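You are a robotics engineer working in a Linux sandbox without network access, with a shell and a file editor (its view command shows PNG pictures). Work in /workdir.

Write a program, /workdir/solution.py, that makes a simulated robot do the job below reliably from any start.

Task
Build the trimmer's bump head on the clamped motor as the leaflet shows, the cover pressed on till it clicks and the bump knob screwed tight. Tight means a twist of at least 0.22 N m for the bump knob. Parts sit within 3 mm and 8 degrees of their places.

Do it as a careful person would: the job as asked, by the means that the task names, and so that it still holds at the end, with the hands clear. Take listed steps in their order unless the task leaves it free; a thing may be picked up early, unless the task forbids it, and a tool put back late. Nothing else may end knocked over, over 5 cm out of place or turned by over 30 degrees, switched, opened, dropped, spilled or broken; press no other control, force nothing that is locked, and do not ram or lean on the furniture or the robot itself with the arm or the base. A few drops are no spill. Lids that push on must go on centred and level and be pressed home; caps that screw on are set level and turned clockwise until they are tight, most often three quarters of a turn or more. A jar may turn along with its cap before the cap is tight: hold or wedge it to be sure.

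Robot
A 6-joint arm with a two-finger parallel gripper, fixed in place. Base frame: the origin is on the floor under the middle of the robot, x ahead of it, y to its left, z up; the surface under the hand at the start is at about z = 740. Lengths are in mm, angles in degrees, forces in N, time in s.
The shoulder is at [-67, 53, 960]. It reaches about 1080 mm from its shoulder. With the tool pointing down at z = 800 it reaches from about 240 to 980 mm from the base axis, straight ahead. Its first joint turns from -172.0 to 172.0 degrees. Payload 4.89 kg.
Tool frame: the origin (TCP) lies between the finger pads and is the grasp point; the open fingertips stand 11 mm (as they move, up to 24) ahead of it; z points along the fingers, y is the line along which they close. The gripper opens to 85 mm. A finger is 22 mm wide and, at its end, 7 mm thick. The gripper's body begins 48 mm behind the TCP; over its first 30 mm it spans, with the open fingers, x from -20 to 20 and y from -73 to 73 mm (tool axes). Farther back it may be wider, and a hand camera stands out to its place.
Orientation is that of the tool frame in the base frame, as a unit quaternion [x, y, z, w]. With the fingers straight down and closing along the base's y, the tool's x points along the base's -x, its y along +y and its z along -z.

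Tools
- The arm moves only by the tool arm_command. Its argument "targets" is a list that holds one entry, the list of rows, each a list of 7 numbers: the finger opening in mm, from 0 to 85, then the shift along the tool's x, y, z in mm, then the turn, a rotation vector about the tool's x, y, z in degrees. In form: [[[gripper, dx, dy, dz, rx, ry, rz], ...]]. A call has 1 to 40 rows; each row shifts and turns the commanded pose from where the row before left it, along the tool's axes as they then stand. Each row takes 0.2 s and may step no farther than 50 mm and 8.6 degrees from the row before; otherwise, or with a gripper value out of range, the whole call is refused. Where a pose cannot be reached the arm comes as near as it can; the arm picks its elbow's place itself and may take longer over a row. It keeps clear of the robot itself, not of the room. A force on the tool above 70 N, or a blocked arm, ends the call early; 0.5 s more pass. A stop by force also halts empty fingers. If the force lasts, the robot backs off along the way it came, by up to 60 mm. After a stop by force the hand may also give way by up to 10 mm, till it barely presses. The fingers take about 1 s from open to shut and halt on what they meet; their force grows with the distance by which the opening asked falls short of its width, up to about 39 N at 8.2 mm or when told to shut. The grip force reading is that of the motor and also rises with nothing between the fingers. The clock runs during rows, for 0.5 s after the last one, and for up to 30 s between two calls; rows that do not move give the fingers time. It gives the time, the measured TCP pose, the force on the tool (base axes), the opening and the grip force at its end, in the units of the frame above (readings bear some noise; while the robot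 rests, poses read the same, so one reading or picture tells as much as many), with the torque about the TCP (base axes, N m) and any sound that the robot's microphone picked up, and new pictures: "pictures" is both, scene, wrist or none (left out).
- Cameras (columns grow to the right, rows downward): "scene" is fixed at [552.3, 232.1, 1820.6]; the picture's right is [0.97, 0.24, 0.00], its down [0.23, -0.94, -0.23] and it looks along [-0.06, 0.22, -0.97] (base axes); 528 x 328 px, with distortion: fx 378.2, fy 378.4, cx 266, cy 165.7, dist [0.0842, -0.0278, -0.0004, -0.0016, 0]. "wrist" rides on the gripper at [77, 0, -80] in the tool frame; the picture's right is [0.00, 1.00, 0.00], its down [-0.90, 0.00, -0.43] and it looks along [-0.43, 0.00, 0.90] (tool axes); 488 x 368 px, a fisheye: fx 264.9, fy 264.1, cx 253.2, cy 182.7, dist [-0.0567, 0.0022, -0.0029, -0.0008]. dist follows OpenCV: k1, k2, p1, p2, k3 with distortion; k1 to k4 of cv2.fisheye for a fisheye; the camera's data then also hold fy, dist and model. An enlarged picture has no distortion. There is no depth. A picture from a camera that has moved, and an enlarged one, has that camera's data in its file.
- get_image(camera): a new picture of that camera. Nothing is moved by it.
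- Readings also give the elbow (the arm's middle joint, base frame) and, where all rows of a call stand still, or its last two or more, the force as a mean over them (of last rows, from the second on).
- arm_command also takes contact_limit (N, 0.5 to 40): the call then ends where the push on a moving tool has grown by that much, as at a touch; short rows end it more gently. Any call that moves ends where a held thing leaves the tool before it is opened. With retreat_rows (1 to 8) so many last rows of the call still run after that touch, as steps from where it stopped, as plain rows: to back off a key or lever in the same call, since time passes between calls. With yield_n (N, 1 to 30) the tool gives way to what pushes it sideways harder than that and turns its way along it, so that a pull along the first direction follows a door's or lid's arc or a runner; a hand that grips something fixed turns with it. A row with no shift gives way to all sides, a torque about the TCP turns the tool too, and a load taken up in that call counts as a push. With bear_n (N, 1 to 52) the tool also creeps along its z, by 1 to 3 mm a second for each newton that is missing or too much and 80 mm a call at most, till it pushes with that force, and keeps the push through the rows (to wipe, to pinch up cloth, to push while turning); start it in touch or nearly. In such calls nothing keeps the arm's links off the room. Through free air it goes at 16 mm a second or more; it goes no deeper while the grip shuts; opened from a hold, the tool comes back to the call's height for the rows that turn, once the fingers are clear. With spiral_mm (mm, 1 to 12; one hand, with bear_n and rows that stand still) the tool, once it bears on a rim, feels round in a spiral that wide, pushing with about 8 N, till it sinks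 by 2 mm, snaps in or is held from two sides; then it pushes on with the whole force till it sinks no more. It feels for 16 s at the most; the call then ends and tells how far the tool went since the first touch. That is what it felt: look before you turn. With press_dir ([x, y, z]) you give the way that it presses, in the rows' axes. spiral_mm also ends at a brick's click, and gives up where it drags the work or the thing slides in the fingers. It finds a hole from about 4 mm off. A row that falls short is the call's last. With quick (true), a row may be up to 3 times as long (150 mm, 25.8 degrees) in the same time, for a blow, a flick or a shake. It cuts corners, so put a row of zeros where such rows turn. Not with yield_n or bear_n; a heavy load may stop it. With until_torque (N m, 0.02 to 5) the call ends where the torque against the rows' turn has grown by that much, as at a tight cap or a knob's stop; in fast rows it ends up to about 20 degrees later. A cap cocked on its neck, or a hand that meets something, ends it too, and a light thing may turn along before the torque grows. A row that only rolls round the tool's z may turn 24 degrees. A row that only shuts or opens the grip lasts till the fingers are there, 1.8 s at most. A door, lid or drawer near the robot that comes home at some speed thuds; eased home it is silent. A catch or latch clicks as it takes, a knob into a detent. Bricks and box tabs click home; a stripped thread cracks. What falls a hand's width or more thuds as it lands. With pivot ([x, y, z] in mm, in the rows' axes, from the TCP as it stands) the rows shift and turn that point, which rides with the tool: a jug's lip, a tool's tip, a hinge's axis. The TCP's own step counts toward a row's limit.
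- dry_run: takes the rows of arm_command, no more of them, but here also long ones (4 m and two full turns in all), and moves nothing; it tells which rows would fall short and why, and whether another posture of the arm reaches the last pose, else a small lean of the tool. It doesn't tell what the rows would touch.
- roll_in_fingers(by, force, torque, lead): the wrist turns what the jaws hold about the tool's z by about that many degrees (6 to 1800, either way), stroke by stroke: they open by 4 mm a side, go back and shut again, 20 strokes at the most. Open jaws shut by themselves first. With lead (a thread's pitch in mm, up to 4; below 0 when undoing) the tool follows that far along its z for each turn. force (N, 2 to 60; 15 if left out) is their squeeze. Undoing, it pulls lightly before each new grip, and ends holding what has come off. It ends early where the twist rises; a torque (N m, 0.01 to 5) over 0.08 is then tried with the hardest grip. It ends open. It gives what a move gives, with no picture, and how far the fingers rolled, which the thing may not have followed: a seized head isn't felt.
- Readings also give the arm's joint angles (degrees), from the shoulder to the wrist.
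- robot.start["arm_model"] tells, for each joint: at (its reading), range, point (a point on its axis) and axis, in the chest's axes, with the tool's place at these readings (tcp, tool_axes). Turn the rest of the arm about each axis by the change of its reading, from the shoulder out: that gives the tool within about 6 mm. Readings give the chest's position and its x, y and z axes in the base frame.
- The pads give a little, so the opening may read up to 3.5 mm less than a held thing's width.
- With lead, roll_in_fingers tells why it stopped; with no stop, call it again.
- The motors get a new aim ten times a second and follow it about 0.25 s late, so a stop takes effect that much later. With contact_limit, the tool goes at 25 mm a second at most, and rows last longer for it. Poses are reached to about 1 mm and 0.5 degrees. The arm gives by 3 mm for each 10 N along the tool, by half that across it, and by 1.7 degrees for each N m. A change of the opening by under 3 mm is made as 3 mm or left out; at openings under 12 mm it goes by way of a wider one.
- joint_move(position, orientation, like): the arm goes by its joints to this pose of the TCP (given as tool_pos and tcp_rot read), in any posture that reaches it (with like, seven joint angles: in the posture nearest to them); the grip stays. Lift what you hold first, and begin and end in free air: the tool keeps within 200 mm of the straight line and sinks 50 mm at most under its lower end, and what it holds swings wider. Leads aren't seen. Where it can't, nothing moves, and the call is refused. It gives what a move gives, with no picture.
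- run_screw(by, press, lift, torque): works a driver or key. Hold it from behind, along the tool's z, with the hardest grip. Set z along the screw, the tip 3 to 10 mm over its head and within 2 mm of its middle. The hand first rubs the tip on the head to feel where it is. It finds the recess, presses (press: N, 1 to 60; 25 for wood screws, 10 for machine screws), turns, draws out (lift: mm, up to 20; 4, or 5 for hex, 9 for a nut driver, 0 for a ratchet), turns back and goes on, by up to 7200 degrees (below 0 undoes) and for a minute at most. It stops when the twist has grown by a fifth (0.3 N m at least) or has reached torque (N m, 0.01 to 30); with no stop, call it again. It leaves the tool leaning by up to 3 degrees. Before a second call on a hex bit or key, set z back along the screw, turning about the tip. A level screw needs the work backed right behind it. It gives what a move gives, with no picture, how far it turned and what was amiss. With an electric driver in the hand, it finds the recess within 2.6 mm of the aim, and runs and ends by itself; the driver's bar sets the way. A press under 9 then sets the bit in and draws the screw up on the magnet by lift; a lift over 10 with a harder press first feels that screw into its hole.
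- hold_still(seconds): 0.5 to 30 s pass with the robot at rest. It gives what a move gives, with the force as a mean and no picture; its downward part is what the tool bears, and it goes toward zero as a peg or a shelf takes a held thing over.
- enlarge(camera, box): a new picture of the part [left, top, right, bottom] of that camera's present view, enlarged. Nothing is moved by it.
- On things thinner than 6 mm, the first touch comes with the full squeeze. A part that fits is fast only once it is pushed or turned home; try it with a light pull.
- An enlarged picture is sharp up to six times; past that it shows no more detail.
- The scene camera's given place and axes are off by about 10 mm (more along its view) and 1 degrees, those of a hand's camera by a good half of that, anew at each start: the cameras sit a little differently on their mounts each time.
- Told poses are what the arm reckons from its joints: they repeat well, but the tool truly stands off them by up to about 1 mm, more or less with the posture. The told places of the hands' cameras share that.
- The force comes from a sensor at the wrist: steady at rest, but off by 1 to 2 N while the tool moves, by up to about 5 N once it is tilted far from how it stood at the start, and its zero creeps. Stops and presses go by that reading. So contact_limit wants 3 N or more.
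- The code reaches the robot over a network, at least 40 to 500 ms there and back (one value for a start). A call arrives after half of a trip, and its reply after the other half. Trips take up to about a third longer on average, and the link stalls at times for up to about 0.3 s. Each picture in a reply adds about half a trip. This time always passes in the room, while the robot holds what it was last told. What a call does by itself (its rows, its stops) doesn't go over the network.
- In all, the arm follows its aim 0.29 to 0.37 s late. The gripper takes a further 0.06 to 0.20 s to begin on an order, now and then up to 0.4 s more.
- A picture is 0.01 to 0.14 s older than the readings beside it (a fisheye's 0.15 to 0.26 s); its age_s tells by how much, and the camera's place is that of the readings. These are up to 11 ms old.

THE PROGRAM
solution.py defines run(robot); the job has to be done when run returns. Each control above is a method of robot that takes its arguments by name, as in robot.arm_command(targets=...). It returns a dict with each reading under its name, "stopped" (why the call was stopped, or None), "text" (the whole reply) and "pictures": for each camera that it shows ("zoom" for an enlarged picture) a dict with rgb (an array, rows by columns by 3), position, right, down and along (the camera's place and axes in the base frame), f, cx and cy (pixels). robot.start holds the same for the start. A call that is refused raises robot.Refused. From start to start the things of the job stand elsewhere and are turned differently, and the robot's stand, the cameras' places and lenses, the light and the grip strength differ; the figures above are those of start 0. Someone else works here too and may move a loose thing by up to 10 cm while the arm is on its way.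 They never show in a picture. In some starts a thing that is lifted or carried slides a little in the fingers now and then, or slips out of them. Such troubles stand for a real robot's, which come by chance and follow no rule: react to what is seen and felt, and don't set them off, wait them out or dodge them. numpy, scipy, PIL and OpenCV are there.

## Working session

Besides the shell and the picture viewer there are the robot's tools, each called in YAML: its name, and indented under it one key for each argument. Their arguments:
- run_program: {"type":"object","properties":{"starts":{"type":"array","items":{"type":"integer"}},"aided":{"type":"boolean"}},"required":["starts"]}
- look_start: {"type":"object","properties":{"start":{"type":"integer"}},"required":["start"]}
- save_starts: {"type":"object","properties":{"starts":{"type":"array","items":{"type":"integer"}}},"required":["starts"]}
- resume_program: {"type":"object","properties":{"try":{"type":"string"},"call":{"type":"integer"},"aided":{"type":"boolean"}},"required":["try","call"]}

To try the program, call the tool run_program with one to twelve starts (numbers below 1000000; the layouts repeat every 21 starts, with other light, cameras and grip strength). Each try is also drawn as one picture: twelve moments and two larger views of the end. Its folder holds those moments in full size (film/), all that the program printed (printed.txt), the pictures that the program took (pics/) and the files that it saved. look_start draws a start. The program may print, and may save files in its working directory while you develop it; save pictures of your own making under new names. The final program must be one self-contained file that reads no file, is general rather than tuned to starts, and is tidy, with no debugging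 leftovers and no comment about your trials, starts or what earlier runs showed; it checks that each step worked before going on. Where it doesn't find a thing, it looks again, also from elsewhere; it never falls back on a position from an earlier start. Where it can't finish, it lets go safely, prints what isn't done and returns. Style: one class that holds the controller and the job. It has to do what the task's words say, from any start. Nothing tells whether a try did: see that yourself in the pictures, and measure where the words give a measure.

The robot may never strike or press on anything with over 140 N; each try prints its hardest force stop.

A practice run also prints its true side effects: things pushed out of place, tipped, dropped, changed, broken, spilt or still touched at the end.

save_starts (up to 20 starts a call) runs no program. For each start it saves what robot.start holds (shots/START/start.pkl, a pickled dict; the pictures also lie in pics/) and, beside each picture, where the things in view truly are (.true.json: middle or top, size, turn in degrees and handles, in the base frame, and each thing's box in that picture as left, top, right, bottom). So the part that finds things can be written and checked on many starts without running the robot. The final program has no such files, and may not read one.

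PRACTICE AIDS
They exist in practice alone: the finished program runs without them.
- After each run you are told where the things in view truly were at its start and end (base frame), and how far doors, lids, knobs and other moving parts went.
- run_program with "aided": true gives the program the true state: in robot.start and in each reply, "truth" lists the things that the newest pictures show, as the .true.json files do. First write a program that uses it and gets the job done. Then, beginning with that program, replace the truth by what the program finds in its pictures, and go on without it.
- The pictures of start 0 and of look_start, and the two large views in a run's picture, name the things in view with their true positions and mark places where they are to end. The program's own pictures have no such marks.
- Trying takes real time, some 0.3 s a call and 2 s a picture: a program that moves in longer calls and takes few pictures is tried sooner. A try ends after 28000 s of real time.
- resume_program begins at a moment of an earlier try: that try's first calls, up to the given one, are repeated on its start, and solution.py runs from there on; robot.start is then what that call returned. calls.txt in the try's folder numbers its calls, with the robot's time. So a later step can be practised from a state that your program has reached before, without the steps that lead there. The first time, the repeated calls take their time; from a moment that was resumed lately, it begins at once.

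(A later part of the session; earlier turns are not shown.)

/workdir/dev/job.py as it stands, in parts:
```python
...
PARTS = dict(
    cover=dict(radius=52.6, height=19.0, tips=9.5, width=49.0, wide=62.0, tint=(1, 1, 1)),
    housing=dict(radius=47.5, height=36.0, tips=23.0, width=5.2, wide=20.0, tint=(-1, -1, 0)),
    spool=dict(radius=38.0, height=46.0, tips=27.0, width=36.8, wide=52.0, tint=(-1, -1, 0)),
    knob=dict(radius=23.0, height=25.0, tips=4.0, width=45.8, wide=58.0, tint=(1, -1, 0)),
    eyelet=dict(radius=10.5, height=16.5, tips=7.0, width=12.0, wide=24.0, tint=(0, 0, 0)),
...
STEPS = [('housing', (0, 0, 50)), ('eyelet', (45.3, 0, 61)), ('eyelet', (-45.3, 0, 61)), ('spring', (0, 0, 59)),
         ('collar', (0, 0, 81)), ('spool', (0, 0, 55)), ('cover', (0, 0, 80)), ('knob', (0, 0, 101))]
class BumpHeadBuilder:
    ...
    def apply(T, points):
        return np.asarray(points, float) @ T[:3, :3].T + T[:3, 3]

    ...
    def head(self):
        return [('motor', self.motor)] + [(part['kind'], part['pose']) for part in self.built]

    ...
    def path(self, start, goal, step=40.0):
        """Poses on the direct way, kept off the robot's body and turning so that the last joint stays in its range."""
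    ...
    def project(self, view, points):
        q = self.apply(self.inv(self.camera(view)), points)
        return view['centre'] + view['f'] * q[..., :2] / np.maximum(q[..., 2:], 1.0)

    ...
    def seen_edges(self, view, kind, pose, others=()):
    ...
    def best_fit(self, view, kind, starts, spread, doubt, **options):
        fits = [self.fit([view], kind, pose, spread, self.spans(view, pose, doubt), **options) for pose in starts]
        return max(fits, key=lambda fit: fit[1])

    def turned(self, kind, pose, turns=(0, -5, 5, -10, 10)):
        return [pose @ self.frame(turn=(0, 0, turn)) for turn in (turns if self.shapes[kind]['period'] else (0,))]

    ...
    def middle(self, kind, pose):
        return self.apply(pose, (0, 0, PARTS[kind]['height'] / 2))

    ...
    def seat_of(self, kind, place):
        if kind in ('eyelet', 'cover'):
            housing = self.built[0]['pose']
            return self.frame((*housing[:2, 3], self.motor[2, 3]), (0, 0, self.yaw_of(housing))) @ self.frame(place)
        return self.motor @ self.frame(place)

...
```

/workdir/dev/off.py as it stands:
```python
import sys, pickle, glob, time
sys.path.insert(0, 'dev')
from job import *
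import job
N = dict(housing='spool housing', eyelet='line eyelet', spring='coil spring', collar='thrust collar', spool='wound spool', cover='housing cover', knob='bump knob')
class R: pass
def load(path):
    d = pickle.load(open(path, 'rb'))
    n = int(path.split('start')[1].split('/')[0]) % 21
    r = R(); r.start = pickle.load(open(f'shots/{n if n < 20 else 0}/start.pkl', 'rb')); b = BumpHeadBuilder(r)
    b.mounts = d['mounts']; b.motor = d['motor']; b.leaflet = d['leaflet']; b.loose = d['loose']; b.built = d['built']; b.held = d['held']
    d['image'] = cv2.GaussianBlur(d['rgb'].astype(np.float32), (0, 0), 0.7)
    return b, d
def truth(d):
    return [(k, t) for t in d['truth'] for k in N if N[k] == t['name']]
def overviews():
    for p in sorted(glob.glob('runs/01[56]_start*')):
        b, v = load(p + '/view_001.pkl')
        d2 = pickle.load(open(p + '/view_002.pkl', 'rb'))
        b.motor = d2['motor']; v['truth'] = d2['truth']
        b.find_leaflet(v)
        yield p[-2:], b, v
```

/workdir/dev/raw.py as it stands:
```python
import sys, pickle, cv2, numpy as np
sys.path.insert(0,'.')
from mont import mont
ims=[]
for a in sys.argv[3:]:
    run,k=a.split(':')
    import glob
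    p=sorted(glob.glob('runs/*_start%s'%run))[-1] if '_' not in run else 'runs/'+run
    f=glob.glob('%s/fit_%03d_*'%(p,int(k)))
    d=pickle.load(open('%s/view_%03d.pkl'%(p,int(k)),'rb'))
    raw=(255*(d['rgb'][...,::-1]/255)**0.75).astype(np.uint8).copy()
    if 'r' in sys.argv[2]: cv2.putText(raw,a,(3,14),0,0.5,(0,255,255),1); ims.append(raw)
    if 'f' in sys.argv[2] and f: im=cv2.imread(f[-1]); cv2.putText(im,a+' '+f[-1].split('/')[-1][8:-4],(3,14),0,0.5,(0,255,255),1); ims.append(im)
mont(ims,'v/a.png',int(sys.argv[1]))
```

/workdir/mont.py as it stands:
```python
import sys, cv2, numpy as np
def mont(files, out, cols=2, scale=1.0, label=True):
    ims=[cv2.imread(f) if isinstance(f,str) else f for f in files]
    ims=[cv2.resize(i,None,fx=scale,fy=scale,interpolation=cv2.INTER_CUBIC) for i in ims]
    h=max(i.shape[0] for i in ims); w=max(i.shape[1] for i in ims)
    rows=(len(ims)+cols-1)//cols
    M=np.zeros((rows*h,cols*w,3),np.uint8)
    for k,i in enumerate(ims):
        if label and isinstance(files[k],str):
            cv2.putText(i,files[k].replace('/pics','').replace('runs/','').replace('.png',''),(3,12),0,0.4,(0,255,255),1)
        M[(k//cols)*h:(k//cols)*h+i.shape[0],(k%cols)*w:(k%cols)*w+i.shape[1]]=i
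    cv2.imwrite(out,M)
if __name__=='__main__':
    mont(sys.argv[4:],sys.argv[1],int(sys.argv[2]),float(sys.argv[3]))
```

```bash
cd /workdir && for s in "42 34 62" "42 246 275" "43 84 145" "49 150 175"; do set -- $s; echo "== $1"; sed -n "$2,$3p" runs/017_start$1/log.txt | grep -v "touch'\]" | cut -c1-190; done
```

```text
== 42
 190.7 #131  install eyelet -> None | z 909.8 gap 85.2
 190.7 #131      grip eyelet twist -24 lean -7 room 26.6 proper True | z 909.8 gap 85.2
 198.1 #135        spot sight eyelet v34 m 1.80 [598.6 729.6 740.0 | 0.0 0.0 120.3] off 1.6 true-est [1.4, 1.4, -0.2] tilt 0 yaw -60.0 | z 834.3 gap 23.6
 198.1 #135      grip eyelet twist -23 lean -7 room 26.4 proper True | z 834.3 gap 23.6
 201.3 #137        spot sight eyelet v35 m 1.81 [598.8 729.6 740.0 | 0.0 0.0 120.2] off 0.2 true-est [1.2, 1.4, -0.2] tilt 0 yaw -60.0 | z 791.9 gap 23.6
 215.3 #148        measure_held eyelet v36 q 0.50 n 1 moved [-0.4 -0.0 0.4 | 0.0 0.3 0.0] true-est [0.8, 0.7, 0.2] tilt 0 yaw -60.0 | z 796.5 gap 12.0
      #149 ['stopped in row 3: the held thing left the tool'] [597.1, 728.4, 883.9] F [0.0, -0.1, 0.0] gap 0.0
 222.3 #153        spot take_stock eyelet v37 m 1.65 [599.1 728.4 740.0 | 0.0 0.0 121.2] off 1.1 true-est [0.9, 1.6, -0.2] tilt 0 yaw -60.0 | z 940.7 gap 84.8
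 222.3 #153    scan -> None | z 940.7 gap 84.8
 222.3 #153      grip eyelet twist -22 lean -7 room 27.1 proper True | z 940.7 gap 84.8
 228.7 #157        spot sight eyelet v38 m 1.74 [599.6 728.8 740.0 | 0.0 0.0 120.9] off 0.6 true-est [0.4, 1.2, -0.2] tilt 0 yaw -60.0 | z 835.4 gap 23.6
 228.7 #157      grip eyelet twist -23 lean -7 room 26.4 proper True | z 835.4 gap 23.6
 231.8 #159        spot sight eyelet v39 m 1.79 [599.8 728.6 740.0 | 0.0 0.0 120.5] off 0.3 true-est [0.2, 1.4, -0.2] tilt 0 yaw -60.0 | z 791.3 gap 23.6
 238.7 #164        measure_held eyelet v40 q 0.33 n 1 moved [-0.6 0.0 0.2 | 0.0 0.2 0.0] true-est [1.3, 0.0, 1.0] tilt 0 yaw -60.0 | z 797.0 gap 12.0
 238.7 #164        measure_held eyelet v40 q 0.47 n 36 moved [-4.9 0.0 7.6 | 0.0 -4.9 0.0] true-est [-5.0, -3.7, 7.7] tilt 0 yaw -60.0 | z 797.0 gap 12.0
 244.4 #168        measure_held eyelet v41 q 0.50 n 1 moved [-0.8 0.0 2.3 | 0.0 -0.9 0.0] true-est [-5.3, -5.0, 9.7] tilt 5 yaw -43.0 | z 879.7 gap 12.0
== 42
1580.2 #1169    lowered spool False [0.9 -1.3 15.1 | -0.1 -0.1 0.1] | z 860.4 gap 36.8
1595.8 #1176    set_down -> None | z 839.9 gap 46.0
1598.2 #1179        spot sight spool v76 m 1.51 [541.6 327.5 739.4 | 0.0 0.0 0.0] off 0.6 true-est [0.4, 1.5, 0.6] tilt 0 yaw 150.0 | z 831.9 gap 52.0
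1599.9 #1181        spot sight spool v77 m 1.57 [541.6 328.0 739.4 | 0.0 0.0 0.0] off 0.5 true-est [0.4, 1.0, 0.6] tilt 0 yaw 150.0 | z 817.9 gap 52.0
1613.8 #1192        measure_held spool v78 q 0.50 n 1 moved [-0.0 0.0 0.2 | 0.0 -0.2 0.0] true-est [0.3, 0.6, 1.2] tilt 0 yaw 150.0 | z 813.4 gap 36.8
      #1194 ['stopped in row 5: the held thing left the tool'] [652.9, 440.6, 920.5] F [-0.8, -0.2, -0.5] gap 0.0
1622.3 #1198      inspect spool v79 q 0.32 n 1 moved [0.1 0.3 -0.3 | 0.4 -0.6 0.0] true-est [-109.6, -99.5, -48.1] tilt 131 yaw -149.0 | z 918.6 gap 84.8
1625.2 #1200      inspect spool v80 q 0.31 n 1 moved [-0.1 -0.0 -0.4 | -0.1 0.8 -0.0] true-est [-109.8, -99.1, -47.9] tilt 131 yaw -149.0 | z 918.8 gap 84.8
1630.0 #1202      inspect spool v81 q 0.33 n 1 moved [-0.0 -0.1 0.0 | 0.0 -0.5 -0.0] true-est [-109.3, -99.4, -48.4] tilt 131 yaw -149.0 | z 918.7 gap 84.8
1630.0 #1202    inspect spool -> None | z 918.7 gap 84.8
1633.0 #1204        spot take_stock spool v82 m 0.80 [537.4 340.1 740.0 | 0.0 0.0 0.0] off 153.7 true-est [6.6, 1.9, 6.0] tilt 131 yaw -149.0 | z 940.6 gap 84.8
1633.0 #1204    scan -> None | z 940.6 gap 84.8
1634.6 #1206      spot look_on_head spool v83 m 0.91 [650.4 432.5 795.5 | -2.3 0.7 0.0] off 9.3 true-est [-106.6, -91.4, -49.5] tilt 131 yaw -149.0 | z 925.8 gap 84.8
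1634.6 #1206      spot look_on_head spool v83 m 0.90 [649.0 432.9 798.5 | -1.7 0.9 0.0] off 9.5 true-est [-105.4, -91.6, -52.4] tilt 131 yaw -149.0 | z 925.8 gap 84.8
1634.6 #1206      spot look_on_head spool v83 m 0.96 [644.3 433.7 807.4 | -0.6 1.6 0.0] off 12.0 true-est [-100.9, -92.0, -61.4] tilt 131 yaw -149.0 | z 925.8 gap 84.8
1634.6 #1206      spot look_on_head spool v83 m 0.98 [644.2 432.8 809.2 | -1.7 3.3 0.0] off 12.7 true-est [-101.5, -91.5, -63.2] tilt 131 yaw -149.0 | z 925.8 gap 84.8
1634.6 #1206      spot look_on_head spool v83 m 0.91 [645.7 432.9 814.3 | -0.7 -0.1 0.0] off 11.5 true-est [-101.6, -91.2, -68.3] tilt 131 yaw -149.0 | z 925.8 gap 84.8
1634.6 #1206      spot look_on_head spool v83 m 1.01 [647.0 436.2 824.3 | 0.1 -3.1 0.0] off 8.3 true-est [-101.8, -94.1, -78.3] tilt 131 yaw -149.0 | z 925.8 gap 84.8
1634.6 #1206      spot look_on_head spool v83 m 1.10 [645.9 434.6 827.2 | -0.2 -0.9 0.0] off 10.1 true-est [-101.6, -92.7, -81.2] tilt 131 yaw -149.0 | z 925.8 gap 84.8
1634.6 #1206      spot look_on_head spool v83 m 1.06 [645.2 434.0 828.6 | -0.4 0.6 0.0] off 11.1 true-est [-101.4, -92.2, -82.6] tilt 131 yaw -149.0 | z 925.8 gap 84.8
1634.6 #1206      spot look_on_head spool v83 m 0.82 [644.6 433.9 833.7 | 0.5 0.8 0.0] off 11.6 true-est [-101.0, -91.7, -87.7] tilt 131 yaw -149.0 | z 925.8 gap 84.8
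1634.6 #1206      spot look_on_head spool v83 m 0.00 | z 925.8 gap 84.8
1634.6 #1206      spot look_on_head spool v83 m 0.00 | z 925.8 gap 84.8
1634.6 #1206      spot look_on_head spool v83 m 0.00 | z 925.8 gap 84.8
1634.6 #1206      spot look_on_head spool v83 m 0.00 | z 925.8 gap 84.8
1634.6 #1206    look_on_head spool -> None | z 925.8 gap 84.8
1637.9 #1209        spot sight spool v84 m 1.10 [645.9 433.5 826.8 | 0.4 -0.5 0.0] off 1.1 true-est [-101.7, -91.3, -80.8] tilt 131 yaw -149.0 | z 920.6 gap 52.0
== 43
 508.2 #316      measure_held collar v56 q 0.79 n 1 moved [-0.0 0.0 0.8 | 0.0 -0.0 -0.0] true-est [-0.1, 0.3, 0.1] tilt 0 yaw 149.0 | z 846.8 gap 24.0
 508.2 #316    lowered collar True [0.4 -0.1 0.4 | -0.1 0.1 0.2] | z 846.8 gap 24.0
 515.8 #321      inspect collar v57 q 0.89 n 1 moved [0.1 0.6 0.3 | -0.0 -0.0 -0.0] true-est [-0.2, -0.2, 0.2] tilt 0 yaw 149.0 | z 925.5 gap 85.1
 515.8 #321  install collar -> None | z 925.5 gap 85.1
 522.8 #325        spot sight spool v58 m 1.48 [883.4 298.8 740.0 | 0.0 0.0 0.0] off 1.7 true-est [0.6, 0.2, 0.0] tilt 0 yaw -168.0 | z 833.4 gap 51.9
 524.9 #327        spot sight spool v59 m 1.54 [883.4 298.7 740.0 | 0.0 0.0 0.0] off 0.2 true-est [0.6, 0.3, 0.0] tilt 0 yaw -168.0 | z 818.7 gap 51.9
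 537.5 #336        measure_held spool v60 q 0.66 n 1 moved [-0.0 0.0 1.0 | 0.0 -0.1 -0.0] true-est [0.1, 0.9, 0.6] tilt 0 yaw -168.0 | z 815.1 gap 37.6
      #338 ['heard: thud', 'stopped in row 8: the held thing left the tool'] [694.3, 476.1, 915.6] F [-0.3, 0.2, 1.6] gap 0.0
 547.2 #342        spot take_stock spool v61 m 1.30 [807.4 392.7 740.0 | 0.0 0.0 0.0] off 140.2 true-est [0.6, 1.3, 0.0] tilt 0 yaw -146.0 | z 939.7 gap 84.7
 547.2 #342    scan -> None | z 939.7 gap 84.7
 553.2 #346        spot sight spool v62 m 1.48 [808.1 393.8 740.0 | 0.0 0.0 0.0] off 1.3 true-est [-0.1, 0.2, 0.0] tilt 0 yaw -146.0 | z 832.9 gap 51.9
 555.2 #348        spot sight spool v63 m 1.51 [808.0 393.8 740.0 | 0.0 0.0 0.0] off 0.1 true-est [-0.0, 0.2, 0.0] tilt 0 yaw -146.0 | z 819.0 gap 51.9
 568.8 #358        measure_held spool v64 q 0.57 n 1 moved [0.1 0.0 0.9 | 0.0 -0.2 -0.0] true-est [-0.5, 0.4, 1.1] tilt 0 yaw -146.0 | z 814.6 gap 37.2
      #360 ['heard: thud', 'stopped in row 6: the held thing left the tool'] [668.4, 507.0, 913.9] F [0.2, 0.0, 1.8] gap 0.0
 578.4 #364        spot take_stock spool v65 m 1.77 [714.1 451.2 740.0 | 0.0 0.0 0.0] off 71.9 true-est [-0.1, 0.8, 0.0] tilt 0 yaw -156.0 | z 939.2 gap 85.1
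 578.4 #364    scan -> None | z 939.2 gap 85.1
 584.1 #368        spot sight spool v66 m 1.51 [714.4 452.0 740.0 | 0.0 0.0 0.0] off 0.8 true-est [-0.4, 0.0, 0.0] tilt 0 yaw -156.0 | z 833.2 gap 52.4
 586.2 #370        spot sight spool v67 m 1.48 [714.3 451.6 740.0 | 0.0 0.0 0.0] off 0.4 true-est [-0.3, 0.4, 0.0] tilt 0 yaw -156.0 | z 819.2 gap 52.4
 601.1 #381        measure_held spool v68 q 0.56 n 1 moved [-0.4 -0.0 0.9 | 0.0 0.1 0.0] true-est [-0.0, 1.0, 0.4] tilt 0 yaw -156.0 | z 814.9 gap 37.6
 604.9 #384        measure_held spool v69 q 0.66 n 1 moved [-0.1 -0.0 -0.1 | 0.0 0.0 0.0] true-est [0.2, 0.2, 1.1] tilt 0 yaw -141.0 | z 922.1 gap 37.6
 624.3 #391      measure_held spool v70 q 0.32 n 1 moved [-0.4 0.0 0.9 | -0.0 -0.8 0.0] true-est [-0.7, -0.6, 1.5] tilt 0 yaw -141.0 | z 845.7 gap 37.2
 624.3 #391      measure_held spool v70 q 0.32 n 36 moved [-1.9 0.0 1.5 | 0.0 2.1 0.0] true-est [-0.8, -0.7, 2.1] tilt 0 yaw -141.0 | z 845.7 gap 37.2
 624.3 #391    lowered spool True [1.4 0.8 -1.0 | 0.6 -0.5 0.2] | z 845.7 gap 37.2
 631.8 #396      inspect spool v71 q 0.64 n 1 moved [-0.6 1.1 1.1 | 1.4 0.2 0.0] true-est [0.3, -0.6, -0.6] tilt 0 yaw -141.0 | z 918.2 gap 85.1
 631.8 #396  install spool -> None | z 918.2 gap 85.1
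 638.2 #400        spot sight cover v72 m 1.79 [310.4 709.1 740.0 | 0.0 0.0 0.0] off 1.8 true-est [-0.4, 0.9, -0.5] tilt 0 yaw 60.0 | z 831.0 gap 62.5
 641.4 #402        spot sight cover v73 m 1.72 [310.3 709.2 740.0 | 0.0 0.0 0.0] off 0.2 true-est [-0.3, 0.8, -0.5] tilt 0 yaw 60.0 | z 790.3 gap 62.5
 651.6 #409        measure_held cover v74 q 0.82 n 1 moved [-0.5 -0.0 0.0 | 0.0 -0.0 0.0] true-est [-0.6, -0.4, -0.1] tilt 0 yaw 60.0 | z 795.0 gap 49.9
 657.8 #413        measure_held cover v75 q 0.92 n 1 moved [0.5 -0.0 0.2 | -0.0 -0.1 0.0] true-est [-0.2, 0.3, -0.1] tilt 0 yaw 37.0 | z 900.2 gap 49.9
 671.6 #419      measure_held cover v76 q 0.82 n 1 moved [-0.1 0.0 0.2 | -0.0 -0.0 0.0] true-est [0.0, 0.4, 0.4] tilt 0 yaw 37.0 | z 851.9 gap 49.9
 671.6 #419    lowered cover True [-0.1 -0.2 1.6 | 0.1 -0.1 -0.1] | z 851.9 gap 49.9
      #427 ['heard: snap'] [618.4, 547.1, 850.2] F [-1.4, -2.8, 22.4] gap 49.9
 686.4 #427    press_cover -> True | z 850.2 gap 49.9
 695.9 #433      inspect cover v77 q 0.92 n 1 moved [-0.1 0.0 0.3 | -0.0 0.1 -0.0] true-est [-0.2, 0.2, 0.7] tilt 0 yaw 37.0 | z 930.1 gap 85.1
 695.9 #433  install cover -> None | z 930.1 gap 85.1
 695.9 #433      grip knob twist 0 lean -7 room 84.3 proper False | z 930.1 gap 85.1
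 703.9 #437        spot sight knob v78 m 1.53 [848.0 454.6 740.0 | 0.0 0.0 0.0] off 1.2 true-est [0.0, 0.4, 0.5] tilt 0 yaw -41.0 | z 832.4 gap 58.3
 703.9 #437      grip knob twist 0 lean -7 room 83.5 proper False | z 832.4 gap 58.3
 706.7 #439        spot sight knob v79 m 1.46 [847.9 454.3 740.0 | 0.0 0.0 0.0] off 0.3 true-est [0.1, 0.7, 0.5] tilt 0 yaw -41.0 | z 797.3 gap 58.3
 722.5 #450        measure_held knob v80 q 0.76 n 1 moved [-0.8 -0.0 0.3 | 0.0 -0.1 0.0] true-est [-0.7, 0.6, 1.0] tilt 0 yaw -41.0 | z 790.9 gap 46.9
 736.9 #456    set_down -> None | z 816.5 gap 55.7
 739.9 #459        spot sight knob v81 m 1.57 [758.5 377.2 739.5 | 0.0 0.0 0.0] off 0.9 true-est [0.5, -0.2, 1.0] tilt 0 yaw -41.0 | z 830.5 gap 58.7
 742.8 #461        spot sight knob v82 m 1.49 [758.6 376.8 739.5 | 0.0 0.0 0.0] off 0.4 true-est [0.4, 0.2, 1.0] tilt 0 yaw -41.0 | z 796.7 gap 58.7
 758.4 #472        measure_held knob v83 q 0.70 n 1 moved [-0.4 -0.0 -0.1 | -0.0 -0.0 -0.0] true-est [-0.0, 0.2, 0.4] tilt 0 yaw -35.0 | z 790.1 gap 46.0
      #473 ['heard: thud'] [758.1, 376.9, 897.1] F [0.0, 0.3, 1.1] gap 40.0
      #474 ['stopped in row 1: the held thing left the tool'] [758.1, 376.9, 897.5] F [-0.1, 0.4, 0.8] gap 1.1
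 764.9 #477        spot take_stock knob v84 m 1.58 [755.0 379.1 740.0 | 0.0 0.0 0.0] off 4.0 true-est [-0.0, 0.9, 0.5] tilt 0 yaw -22.0 | z 939.4 gap 85.1
 764.9 #477    scan -> None | z 939.4 gap 85.1
 770.0 #481        spot sight knob v85 m 1.56 [755.2 379.6 740.0 | 0.0 0.0 0.0] off 0.6 true-est [-0.2, 0.4, 0.5] tilt 0 yaw -22.0 | z 832.2 gap 58.1
 773.0 #483        spot sight knob v86 m 1.51 [755.2 379.4 740.0 | 0.0 0.0 0.0] off 0.1 true-est [-0.2, 0.6, 0.5] tilt 0 yaw -22.0 | z 796.1 gap 58.1
 783.6 #490        measure_held knob v87 q 0.72 n 1 moved [-0.5 -0.0 0.2 | -0.0 0.2 -0.0] true-est [-0.3, 0.4, 0.3] tilt 0 yaw -22.0 | z 789.8 gap 46.4
 788.0 #493        measure_held knob v88 q 0.70 n 1 moved [-0.4 -0.0 1.3 | -0.0 -0.6 0.0] true-est [0.1, -0.5, 1.5] tilt 0 yaw -7.0 | z 896.9 gap 46.4
 798.2 #500      measure_held knob v89 q 0.42 n 1 moved [0.5 0.0 -1.3 | -0.0 0.7 -0.0] true-est [0.4, 0.8, 0.0] tilt 0 yaw -8.0 | z 874.1 gap 46.4
 798.2 #500      measure_held knob v89 q 0.47 n 36 moved [-2.2 0.0 2.5 | 0.0 -1.5 -0.0] true-est [-2.0, -1.5, 3.7] tilt 0 yaw -8.0 | z 874.1 gap 46.4
 798.2 #500    lowered knob True [-0.3 -0.6 7.9 | -0.0 0.5 -0.1] | z 874.1 gap 46.4
      #513 ['strokes: 6'] [619.1, 547.9, 870.1] F [-0.1, 0.7, 1.7] gap 67.5
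      #519 ['strokes: 6'] [618.8, 547.9, 868.5] F [-0.1, 0.7, 1.4] gap 67.5
== 49
 966.0 #682    lowered collar True [-0.4 -0.1 -0.5 | -0.9 0.5 0.2] | z 846.6 gap 23.2
 973.6 #687      inspect collar v55 q 0.93 n 1 moved [0.2 -0.4 0.3 | 0.3 -0.1 -0.0] true-est [-0.6, -0.8, 0.1] tilt 0 yaw -163.0 | z 925.9 gap 85.3
 973.6 #687  install collar -> None | z 925.9 gap 85.3
 973.6 #687      grip spool twist -2 lean -14 room 46.3 proper True | z 925.9 gap 85.3
 979.4 #691        spot sight spool v56 m 1.50 [860.3 498.8 740.0 | 0.0 0.0 0.0] off 0.9 true-est [-1.3, -0.8, 0.0] tilt 0 yaw -41.0 | z 834.0 gap 52.4
 979.4 #691      grip spool twist -2 lean -14 room 46.7 proper True | z 834.0 gap 52.4
 981.4 #693        spot sight spool v57 m 1.38 [860.2 498.7 740.0 | 0.0 0.0 0.0] off 0.2 true-est [-1.2, -0.7, 0.0] tilt 0 yaw -41.0 | z 819.9 gap 52.4
 996.8 #704        measure_held spool v58 q 0.35 n 1 moved [-0.1 0.0 -0.4 | -0.0 0.7 -0.0] true-est [-0.1, -1.0, -14.9] tilt 0 yaw -39.0 | z 815.8 gap 37.7
 996.8 #704        measure_held spool v58 q 0.40 n 36 moved [-0.3 0.0 -2.4 | -0.0 8.1 -0.0] true-est [3.3, 1.0, -16.7] tilt 0 yaw -39.0 | z 815.8 gap 37.7
      #706 ['stopped in row 6: the held thing left the tool'] [651.7, 509.6, 921.6] F [0.1, 0.7, -1.2] gap 0.0
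1007.0 #710      inspect spool v59 q 0.31 n 1 moved [0.2 -0.3 0.2 | -0.2 -0.3 -0.0] true-est [80.4, 176.0, -54.8] tilt 0 yaw 69.0 | z 919.4 gap 85.3
1010.1 #712      inspect spool v60 q 0.32 n 1 moved [0.6 0.1 0.2 | -0.1 -0.1 0.0] true-est [79.7, 176.1, -54.8] tilt 0 yaw 69.0 | z 919.7 gap 85.3
1015.1 #714      inspect spool v61 q 0.36 n 1 moved [0.0 0.1 0.0 | 0.3 -0.1 0.0] true-est [80.3, 175.8, -54.6] tilt 0 yaw 69.0 | z 919.3 gap 85.3
1015.1 #714  install spool -> None | z 919.3 gap 85.3
1015.1 #714      grip cover twist 3 lean -7 room 73.0 proper True | z 919.3 gap 85.3
1021.9 #718        spot sight cover v62 m 1.75 [553.1 752.9 740.0 | 0.0 0.0 0.0] off 1.1 true-est [-1.1, -0.9, -0.5] tilt 0 yaw 147.0 | z 832.6 gap 62.4
1021.9 #718      grip cover twist 3 lean -7 room 72.1 proper True | z 832.6 gap 62.4
1024.9 #720        spot sight cover v63 m 1.56 [553.2 752.9 740.0 | 0.0 0.0 0.0] off 0.1 true-est [-1.2, -0.9, -0.5] tilt 0 yaw 147.0 | z 791.9 gap 62.4
1032.6 #725        measure_held cover v64 q 0.55 n 1 moved [0.4 -0.0 1.4 | 0.0 -1.5 0.0] true-est [-0.4, -1.9, 1.7] tilt 0 yaw 147.0 | z 796.1 gap 49.1
1037.1 #728        measure_held cover v65 q 0.57 n 1 moved [0.2 0.0 -0.2 | 0.0 0.5 0.0] true-est [-0.2, -1.5, 1.4] tilt 1 yaw 132.0 | z 904.3 gap 49.1
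1051.5 #735      measure_held cover v66 q 0.59 n 1 moved [-0.2 0.0 -0.2 | -0.0 -0.1 0.0] true-est [-0.1, -1.4, 0.8] tilt 1 yaw 132.0 | z 853.6 gap 49.1
1051.5 #735    lowered cover True [0.7 0.8 1.1 | -0.0 -0.0 0.0] | z 853.6 gap 49.1
      #742 ['heard: snap'] [655.6, 513.6, 852.1] F [-6.9, -5.2, 20.1] gap 49.1
1063.9 #742    press_cover -> True | z 852.1 gap 49.1
1073.0 #748      inspect cover v67 q 0.86 n 1 moved [0.6 -0.2 0.3 | -0.1 0.2 -0.0] true-est [-0.6, -0.2, 0.6] tilt 0 yaw 132.0 | z 930.7 gap 85.3
```

```bash
cd /workdir && for s in "50 50 72" "50 268 282" "50 380 395"; do set -- $s; echo "== $1"; sed -n "$2,$3p" runs/017_start$1/log.txt | grep -v "touch'\]" | cut -c1-190; done; sed -n 1190,1196p runs/017_start42/calls.txt | cut -c1-200; head -5 runs/017_start42/calls.txt | cut -c1-200
```

```text
== 50
 263.4 #206    set_down -> None | z 822.2 gap 16.8
 263.4 #206      grip eyelet twist -48 lean -26 room 4.4 proper True | z 822.2 gap 16.8
 269.3 #211        spot sight eyelet v33 m 1.68 [632.5 419.0 740.0 | 0.0 0.0 76.4] off 0.9 true-est [0.5, 0.0, -0.2] tilt 0 yaw 76.0 | z 835.6 gap 23.5
 269.3 #211      grip eyelet twist -50 lean -34 room 9.4 proper True | z 835.6 gap 23.5
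 272.0 #213        spot sight eyelet v34 m 1.56 [633.1 418.7 740.0 | 0.0 0.0 76.0] off 0.6 true-est [-0.1, 0.3, -0.2] tilt 0 yaw 76.0 | z 792.9 gap 23.5
 279.0 #219        measure_held eyelet v35 q 0.47 n 1 moved [0.3 0.0 -0.8 | -0.0 1.0 -0.0] true-est [-0.1, -0.5, -0.2] tilt 1 yaw 76.0 | z 798.4 gap 11.9
      #221 ['heard: thud', 'stopped in row 5: the held thing left the tool'] [658.4, 428.5, 896.7] F [0.1, -1.2, 0.6] gap 0.0
 287.9 #226        spot sight eyelet v36 m 1.82 [655.7 324.9 739.6 | 0.0 0.0 120.2] off 8.2 true-est [-0.7, 0.1, 0.1] tilt 0 yaw 120.0 | z 833.7 gap 24.1
 290.6 #228        spot sight eyelet v37 m 1.78 [655.1 324.7 739.6 | 0.0 0.0 120.0] off 0.7 true-est [-0.1, 0.3, 0.1] tilt 0 yaw 120.0 | z 790.4 gap 24.1
 297.7 #234        measure_held eyelet v38 q 0.26 n 1 moved [-0.2 -0.0 -0.5 | 0.0 -0.0 0.0] true-est [-0.2, -0.4, -0.0] tilt 0 yaw 120.0 | z 795.7 gap 11.9
 297.7 #234        measure_held eyelet v38 q 0.48 n 36 moved [2.7 -0.0 -4.7 | -0.0 2.8 0.0] true-est [3.3, 1.6, -4.2] tilt 0 yaw 120.0 | z 795.7 gap 11.9
      #236 ['heard: thud', 'stopped in row 4: the held thing left the tool'] [714.0, 429.1, 896.3] F [0.3, -0.5, -0.4] gap 0.0
 305.6 #240      inspect eyelet v39 q 0.23 n 3 moved [-0.0 -0.9 -0.3 | 0.3 -0.4 1.2] true-est [-44.9, -81.1, -60.6] tilt 0 yaw 125.0 | z 910.5 gap 85.3
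 308.2 #242      inspect eyelet v40 q 0.14 n 3 moved [0.4 0.5 -0.0 | -0.1 0.1 -0.2] true-est [-46.2, -81.8, -60.9] tilt 0 yaw 125.0 | z 910.0 gap 85.3
 312.7 #244      inspect eyelet v41 q 0.21 n 3 moved [0.6 0.0 0.1 | -0.0 -0.3 0.5] true-est [-46.0, -81.4, -61.0] tilt 0 yaw 125.0 | z 910.2 gap 85.3
 312.7 #244    inspect eyelet -> None | z 910.2 gap 85.3
 315.3 #246        spot take_stock eyelet v42 m 1.66 [613.9 423.6 740.0 | 0.0 0.0 87.7] off 97.8 true-est [0.1, 1.4, -0.2] tilt 180 yaw 88.0 | z 940.3 gap 85.3
 315.3 #246        spot take_stock eyelet v42 m 1.60 [677.7 363.2 740.0 | 0.0 0.0 123.4] off 72.2 true-est [-0.7, 0.8, -0.2] tilt 0 yaw 125.0 | z 940.3 gap 85.3
 315.3 #246    scan -> None | z 940.3 gap 85.3
 315.3 #246      grip eyelet twist -40 lean 0 room 6.8 proper True | z 940.3 gap 85.3
 321.6 #250        spot sight eyelet v43 m 1.76 [614.8 424.6 740.0 | 0.0 0.0 88.2] off 1.4 true-est [-0.8, 0.4, -0.2] tilt 180 yaw 88.0 | z 834.2 gap 24.4
 321.6 #250      grip eyelet twist -39 lean 0 room 6.5 proper True | z 834.2 gap 24.4
== 50
1470.7 #1245    pick -> False | z 790.1 gap 24.1
1483.8 #1251    set_down -> None | z 815.8 gap 32.8
1486.3 #1254        spot sight collar v77 m 1.80 [664.3 307.6 739.6 | 0.0 0.0 0.0] off 1.9 true-est [-1.3, 0.4, 0.4] tilt 0 yaw -13.0 | z 833.4 gap 35.7
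1489.2 #1256        spot sight collar v78 m 1.89 [663.8 307.4 739.6 | 0.0 0.0 0.0] off 0.5 true-est [-0.8, 0.6, 0.4] tilt 0 yaw -13.0 | z 782.2 gap 35.7
1500.3 #1267        measure_held collar v79 q 0.18 n 1 moved [-0.2 -0.0 0.1 | 0.0 0.2 0.0] true-est [0.1, -0.1, 0.6] tilt 0 yaw -13.0 | z 789.6 gap 24.1
1500.3 #1267        measure_held collar v79 q 0.29 n 36 moved [-4.3 -0.0 6.7 | -0.0 -4.6 0.0] true-est [-5.0, -3.0, 7.2] tilt 0 yaw -13.0 | z 789.6 gap 24.1
      #1268 ['stopped in row 3: the held thing left the tool'] [662.7, 306.9, 896.2] F [1.1, 0.9, -0.8] gap 0.0
1506.9 #1272        spot take_stock collar v80 m 1.42 [665.2 306.8 740.0 | 0.0 0.0 0.0] off 4.9 true-est [-1.2, 0.2, 0.0] tilt 0 yaw 18.0 | z 940.0 gap 85.3
1506.9 #1272    scan -> None | z 940.0 gap 85.3
1511.0 #1276        spot sight collar v81 m 1.80 [665.0 306.4 740.0 | 0.0 0.0 0.0] off 0.5 true-est [-1.0, 0.6, 0.0] tilt 0 yaw 18.0 | z 834.2 gap 35.7
1514.0 #1278        spot sight collar v82 m 1.88 [664.6 306.2 740.0 | 0.0 0.0 0.0] off 0.5 true-est [-0.6, 0.8, 0.0] tilt 0 yaw 18.0 | z 781.7 gap 35.7
1519.7 #1283        measure_held collar v83 q 0.20 n 1 moved [-0.3 -0.0 0.1 | 0.0 -0.1 -0.0] true-est [0.2, -0.2, -0.4] tilt 0 yaw 18.0 | z 791.0 gap 24.1
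1519.7 #1283        measure_held collar v83 q 0.29 n 36 moved [-1.6 -0.0 5.7 | 0.0 -8.0 0.0] true-est [-3.4, -2.3, 5.0] tilt 0 yaw 18.0 | z 791.0 gap 24.1
1519.7 #1283      measure_held -> False | z 791.0 gap 24.1
== 50
2073.1 #1769    lowered collar False [1.2 -0.6 29.7 | -0.2 -0.1 -0.1] | z 882.8 gap 23.5
2086.1 #1775    set_down -> None | z 815.9 gap 33.1
2088.6 #1778        spot sight collar v101 m 1.85 [588.8 375.1 739.6 | 0.0 0.0 0.0] off 3.9 true-est [-0.8, -0.1, 0.4] tilt 0 yaw 41.0 | z 833.7 gap 36.5
2091.5 #1780        spot sight collar v102 m 1.93 [588.2 374.8 739.6 | 0.0 0.0 0.0] off 0.6 true-est [-0.2, 0.2, 0.4] tilt 0 yaw 41.0 | z 781.5 gap 36.5
      #1784 ['stopped in row 4: the held thing left the tool'] [588.6, 375.0, 790.1] F [0.8, 0.7, -1.4] gap 0.0
2103.5 #1788        spot take_stock collar v103 m 1.60 [588.7 374.5 740.0 | 0.0 0.0 0.0] off 0.3 true-est [-0.7, 0.5, 0.0] tilt 0 yaw 40.0 | z 940.2 gap 84.7
2103.5 #1788    scan -> None | z 940.2 gap 84.7
2107.9 #1792        spot sight collar v104 m 1.86 [588.7 374.2 740.0 | 0.0 0.0 0.0] off 0.3 true-est [-0.7, 0.8, 0.0] tilt 0 yaw 40.0 | z 834.2 gap 36.5
2110.8 #1794        spot sight collar v105 m 1.90 [588.6 373.9 740.0 | 0.0 0.0 0.0] off 0.3 true-est [-0.6, 1.1, 0.0] tilt 0 yaw 40.0 | z 782.2 gap 36.5
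2117.5 #1800        measure_held collar v106 q 0.21 n 1 moved [0.0 0.0 -0.1 | 0.0 0.1 -0.0] true-est [0.7, 0.1, -0.6] tilt 0 yaw 40.0 | z 789.9 gap 23.2
2117.5 #1800        measure_held collar v106 q 0.29 n 36 moved [-4.4 -0.0 7.1 | 0.0 -4.8 -0.0] true-est [-4.2, -3.9, 6.4] tilt 0 yaw 40.0 | z 789.9 gap 23.2
1190 1612.2 s arm_command
1191 1613.8 s arm_command
1192 1614.0 s enlarge
1193 1615.7 s arm_command
1194 1617.5 s arm_command
1195 1618.9 s arm_command
1196 1620.0 s arm_command
1 1.7 s arm_command
2 4.9 s arm_command
3 5.1 s enlarge
4 5.3 s enlarge
5 5.6 s enlarge
```

```bash
cd /workdir && cat > dev/t12.py <<'E'
import sys; sys.path.insert(0,'dev')
from off import *
np.set_printoptions(suppress=True, precision=1, linewidth=200)
def agree(b, view, kind, pose, others):
    e=b.seen_edges(view,kind,pose,others)
    if len(e)<12: return 0
    px=b.project(view,b.apply(pose,e[:,:3])); t=b.project(view,b.apply(pose,e[:,:3]+0.1*e[:,3:]))-px
    t/=np.linalg.norm(t,axis=1,keepdims=True)+1e-9; n=np.c_[-t[:,1],t[:,0]]
    def s(p): return cv2.remap(view['image'],p[:,None].astype(np.float32),None,cv2.INTER_LINEAR,borderMode=cv2.BORDER_REPLICATE)[:,0]
    gn=np.mean([s(px+a*t+1.5*n)-s(px+a*t-1.5*n) for a in (-3,-1.5,0,1.5,3)],axis=0)/3
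    gt=np.mean([s(px+a*n+1.5*t)-s(px+a*n-1.5*t) for a in (-1.5,0,1.5)],axis=0)/3
    a,c=(gn**2).sum(1),(gt**2).sum(1)
    return float(np.mean((a-4*c)/(a+4*c+4)))
if __name__=='__main__':
  out=[]
  for p in sorted(glob.glob('runs/017_start*')):
    for f in sorted(glob.glob(p+'/view_*.pkl')):
        d=pickle.load(open(f,'rb'))
        if d['tag']!='inspect': continue
        b,v=load(f); b.state=dict(tool_pos=v['tool'][:3,3],tcp_rot=Rotation.from_matrix(v['tool'][:3,:3]).as_quat(),finger_gap=v['gap'])
        kind,place=STEPS[len(b.built)]; seat=b.seat_of(kind,place)
        spread = (1, 1, 1, 1, 1, 2 if b.shapes[kind]['period'] else 0)
        pose,q=b.best_fit(v,kind,b.turned(kind,seat,(0,-4,4)),spread,2.0,others=b.head())
        ts=[t for t in d['truth'] if t['name']==N[kind]]
        m=b.middle(kind,seat)
        dist=min([np.linalg.norm(np.array(t['centre'])-m) for t in ts]+[999])
        out.append((kind,dist<5,q,agree(b,v,kind,pose,b.head()),p[-2:]+':'+f[-7:-4],dist))
  for k in PARTS:
    for ok in (True,False):
        print(k,ok,' '.join('%.2f/%.2f'%(o[2],o[3])+('(%s %.0f)'%o[4:] if (o[2]<0.6 if ok else o[2]>0.35) else '') for o in sorted(out,key=lambda o:o[2]) if o[0]==k and o[1]==ok))
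E
time python3 dev/t12.py
```

```text
cover True 0.86/0.80 0.88/0.79 0.91/0.85 0.92/0.82 0.92/0.80 0.92/0.82 0.94/0.81
cover False 
housing True 0.94/0.81 0.95/0.87 0.96/0.81 0.96/0.86 0.97/0.86 0.97/0.84 0.98/0.86 0.98/0.88 0.98/0.89 0.99/0.88
housing False 
spool True 0.64/0.50 0.64/0.50 0.68/0.64 0.69/0.50 0.69/0.58 0.71/0.66
spool False 0.24/-0.23 0.28/-0.05 0.29/-0.10 0.31/-0.15 0.31/-0.21 0.32/-0.11 0.32/-0.19 0.33/-0.07 0.36/-0.13(49:061 201)
knob True 0.71/0.53 0.72/0.50 0.73/0.51 0.76/0.50 0.76/0.58 0.82/0.56
knob False 
eyelet True 0.59/0.43(48:060 2) 0.64/0.45 0.76/0.76 0.81/0.80 0.82/0.84 0.83/0.81 0.85/0.69 0.87/0.79 0.88/0.83 0.88/0.87 0.89/0.89 0.92/0.77 0.94/0.84 0.96/0.84 0.96/0.82 0.96/0.85 0.97/0.84 0.98/0.81
eyelet False 0.14/-0.15 0.21/-0.05 0.23/0.00 0.36/-0.14(42:033 17) 0.40/0.07(45:040 13)
collar True 0.88/0.58 0.89/0.71 0.89/0.66 0.93/0.78 0.93/0.77 0.93/0.80 0.94/0.77 0.96/0.72 0.99/0.80
collar False 
spring True 0.41/0.19(50:073 3) 0.48/0.09(42:054 2) 0.52/0.24(48:079 2) 0.55/0.31(44:052 4) 0.56/0.31(51:052 2) 0.57/0.31(45:046 2) 0.60/0.25(46:056 3) 0.63/0.37 0.64/0.22 0.68/0.68
spring False 
real	0m2.998s
user	0m2.965s
sys	0m0.165s
```

```bash
cd /workdir && python3 dev/raw.py 4 rf 50:73 42:54 44:52 44:49 
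```

```text
(no output)
```

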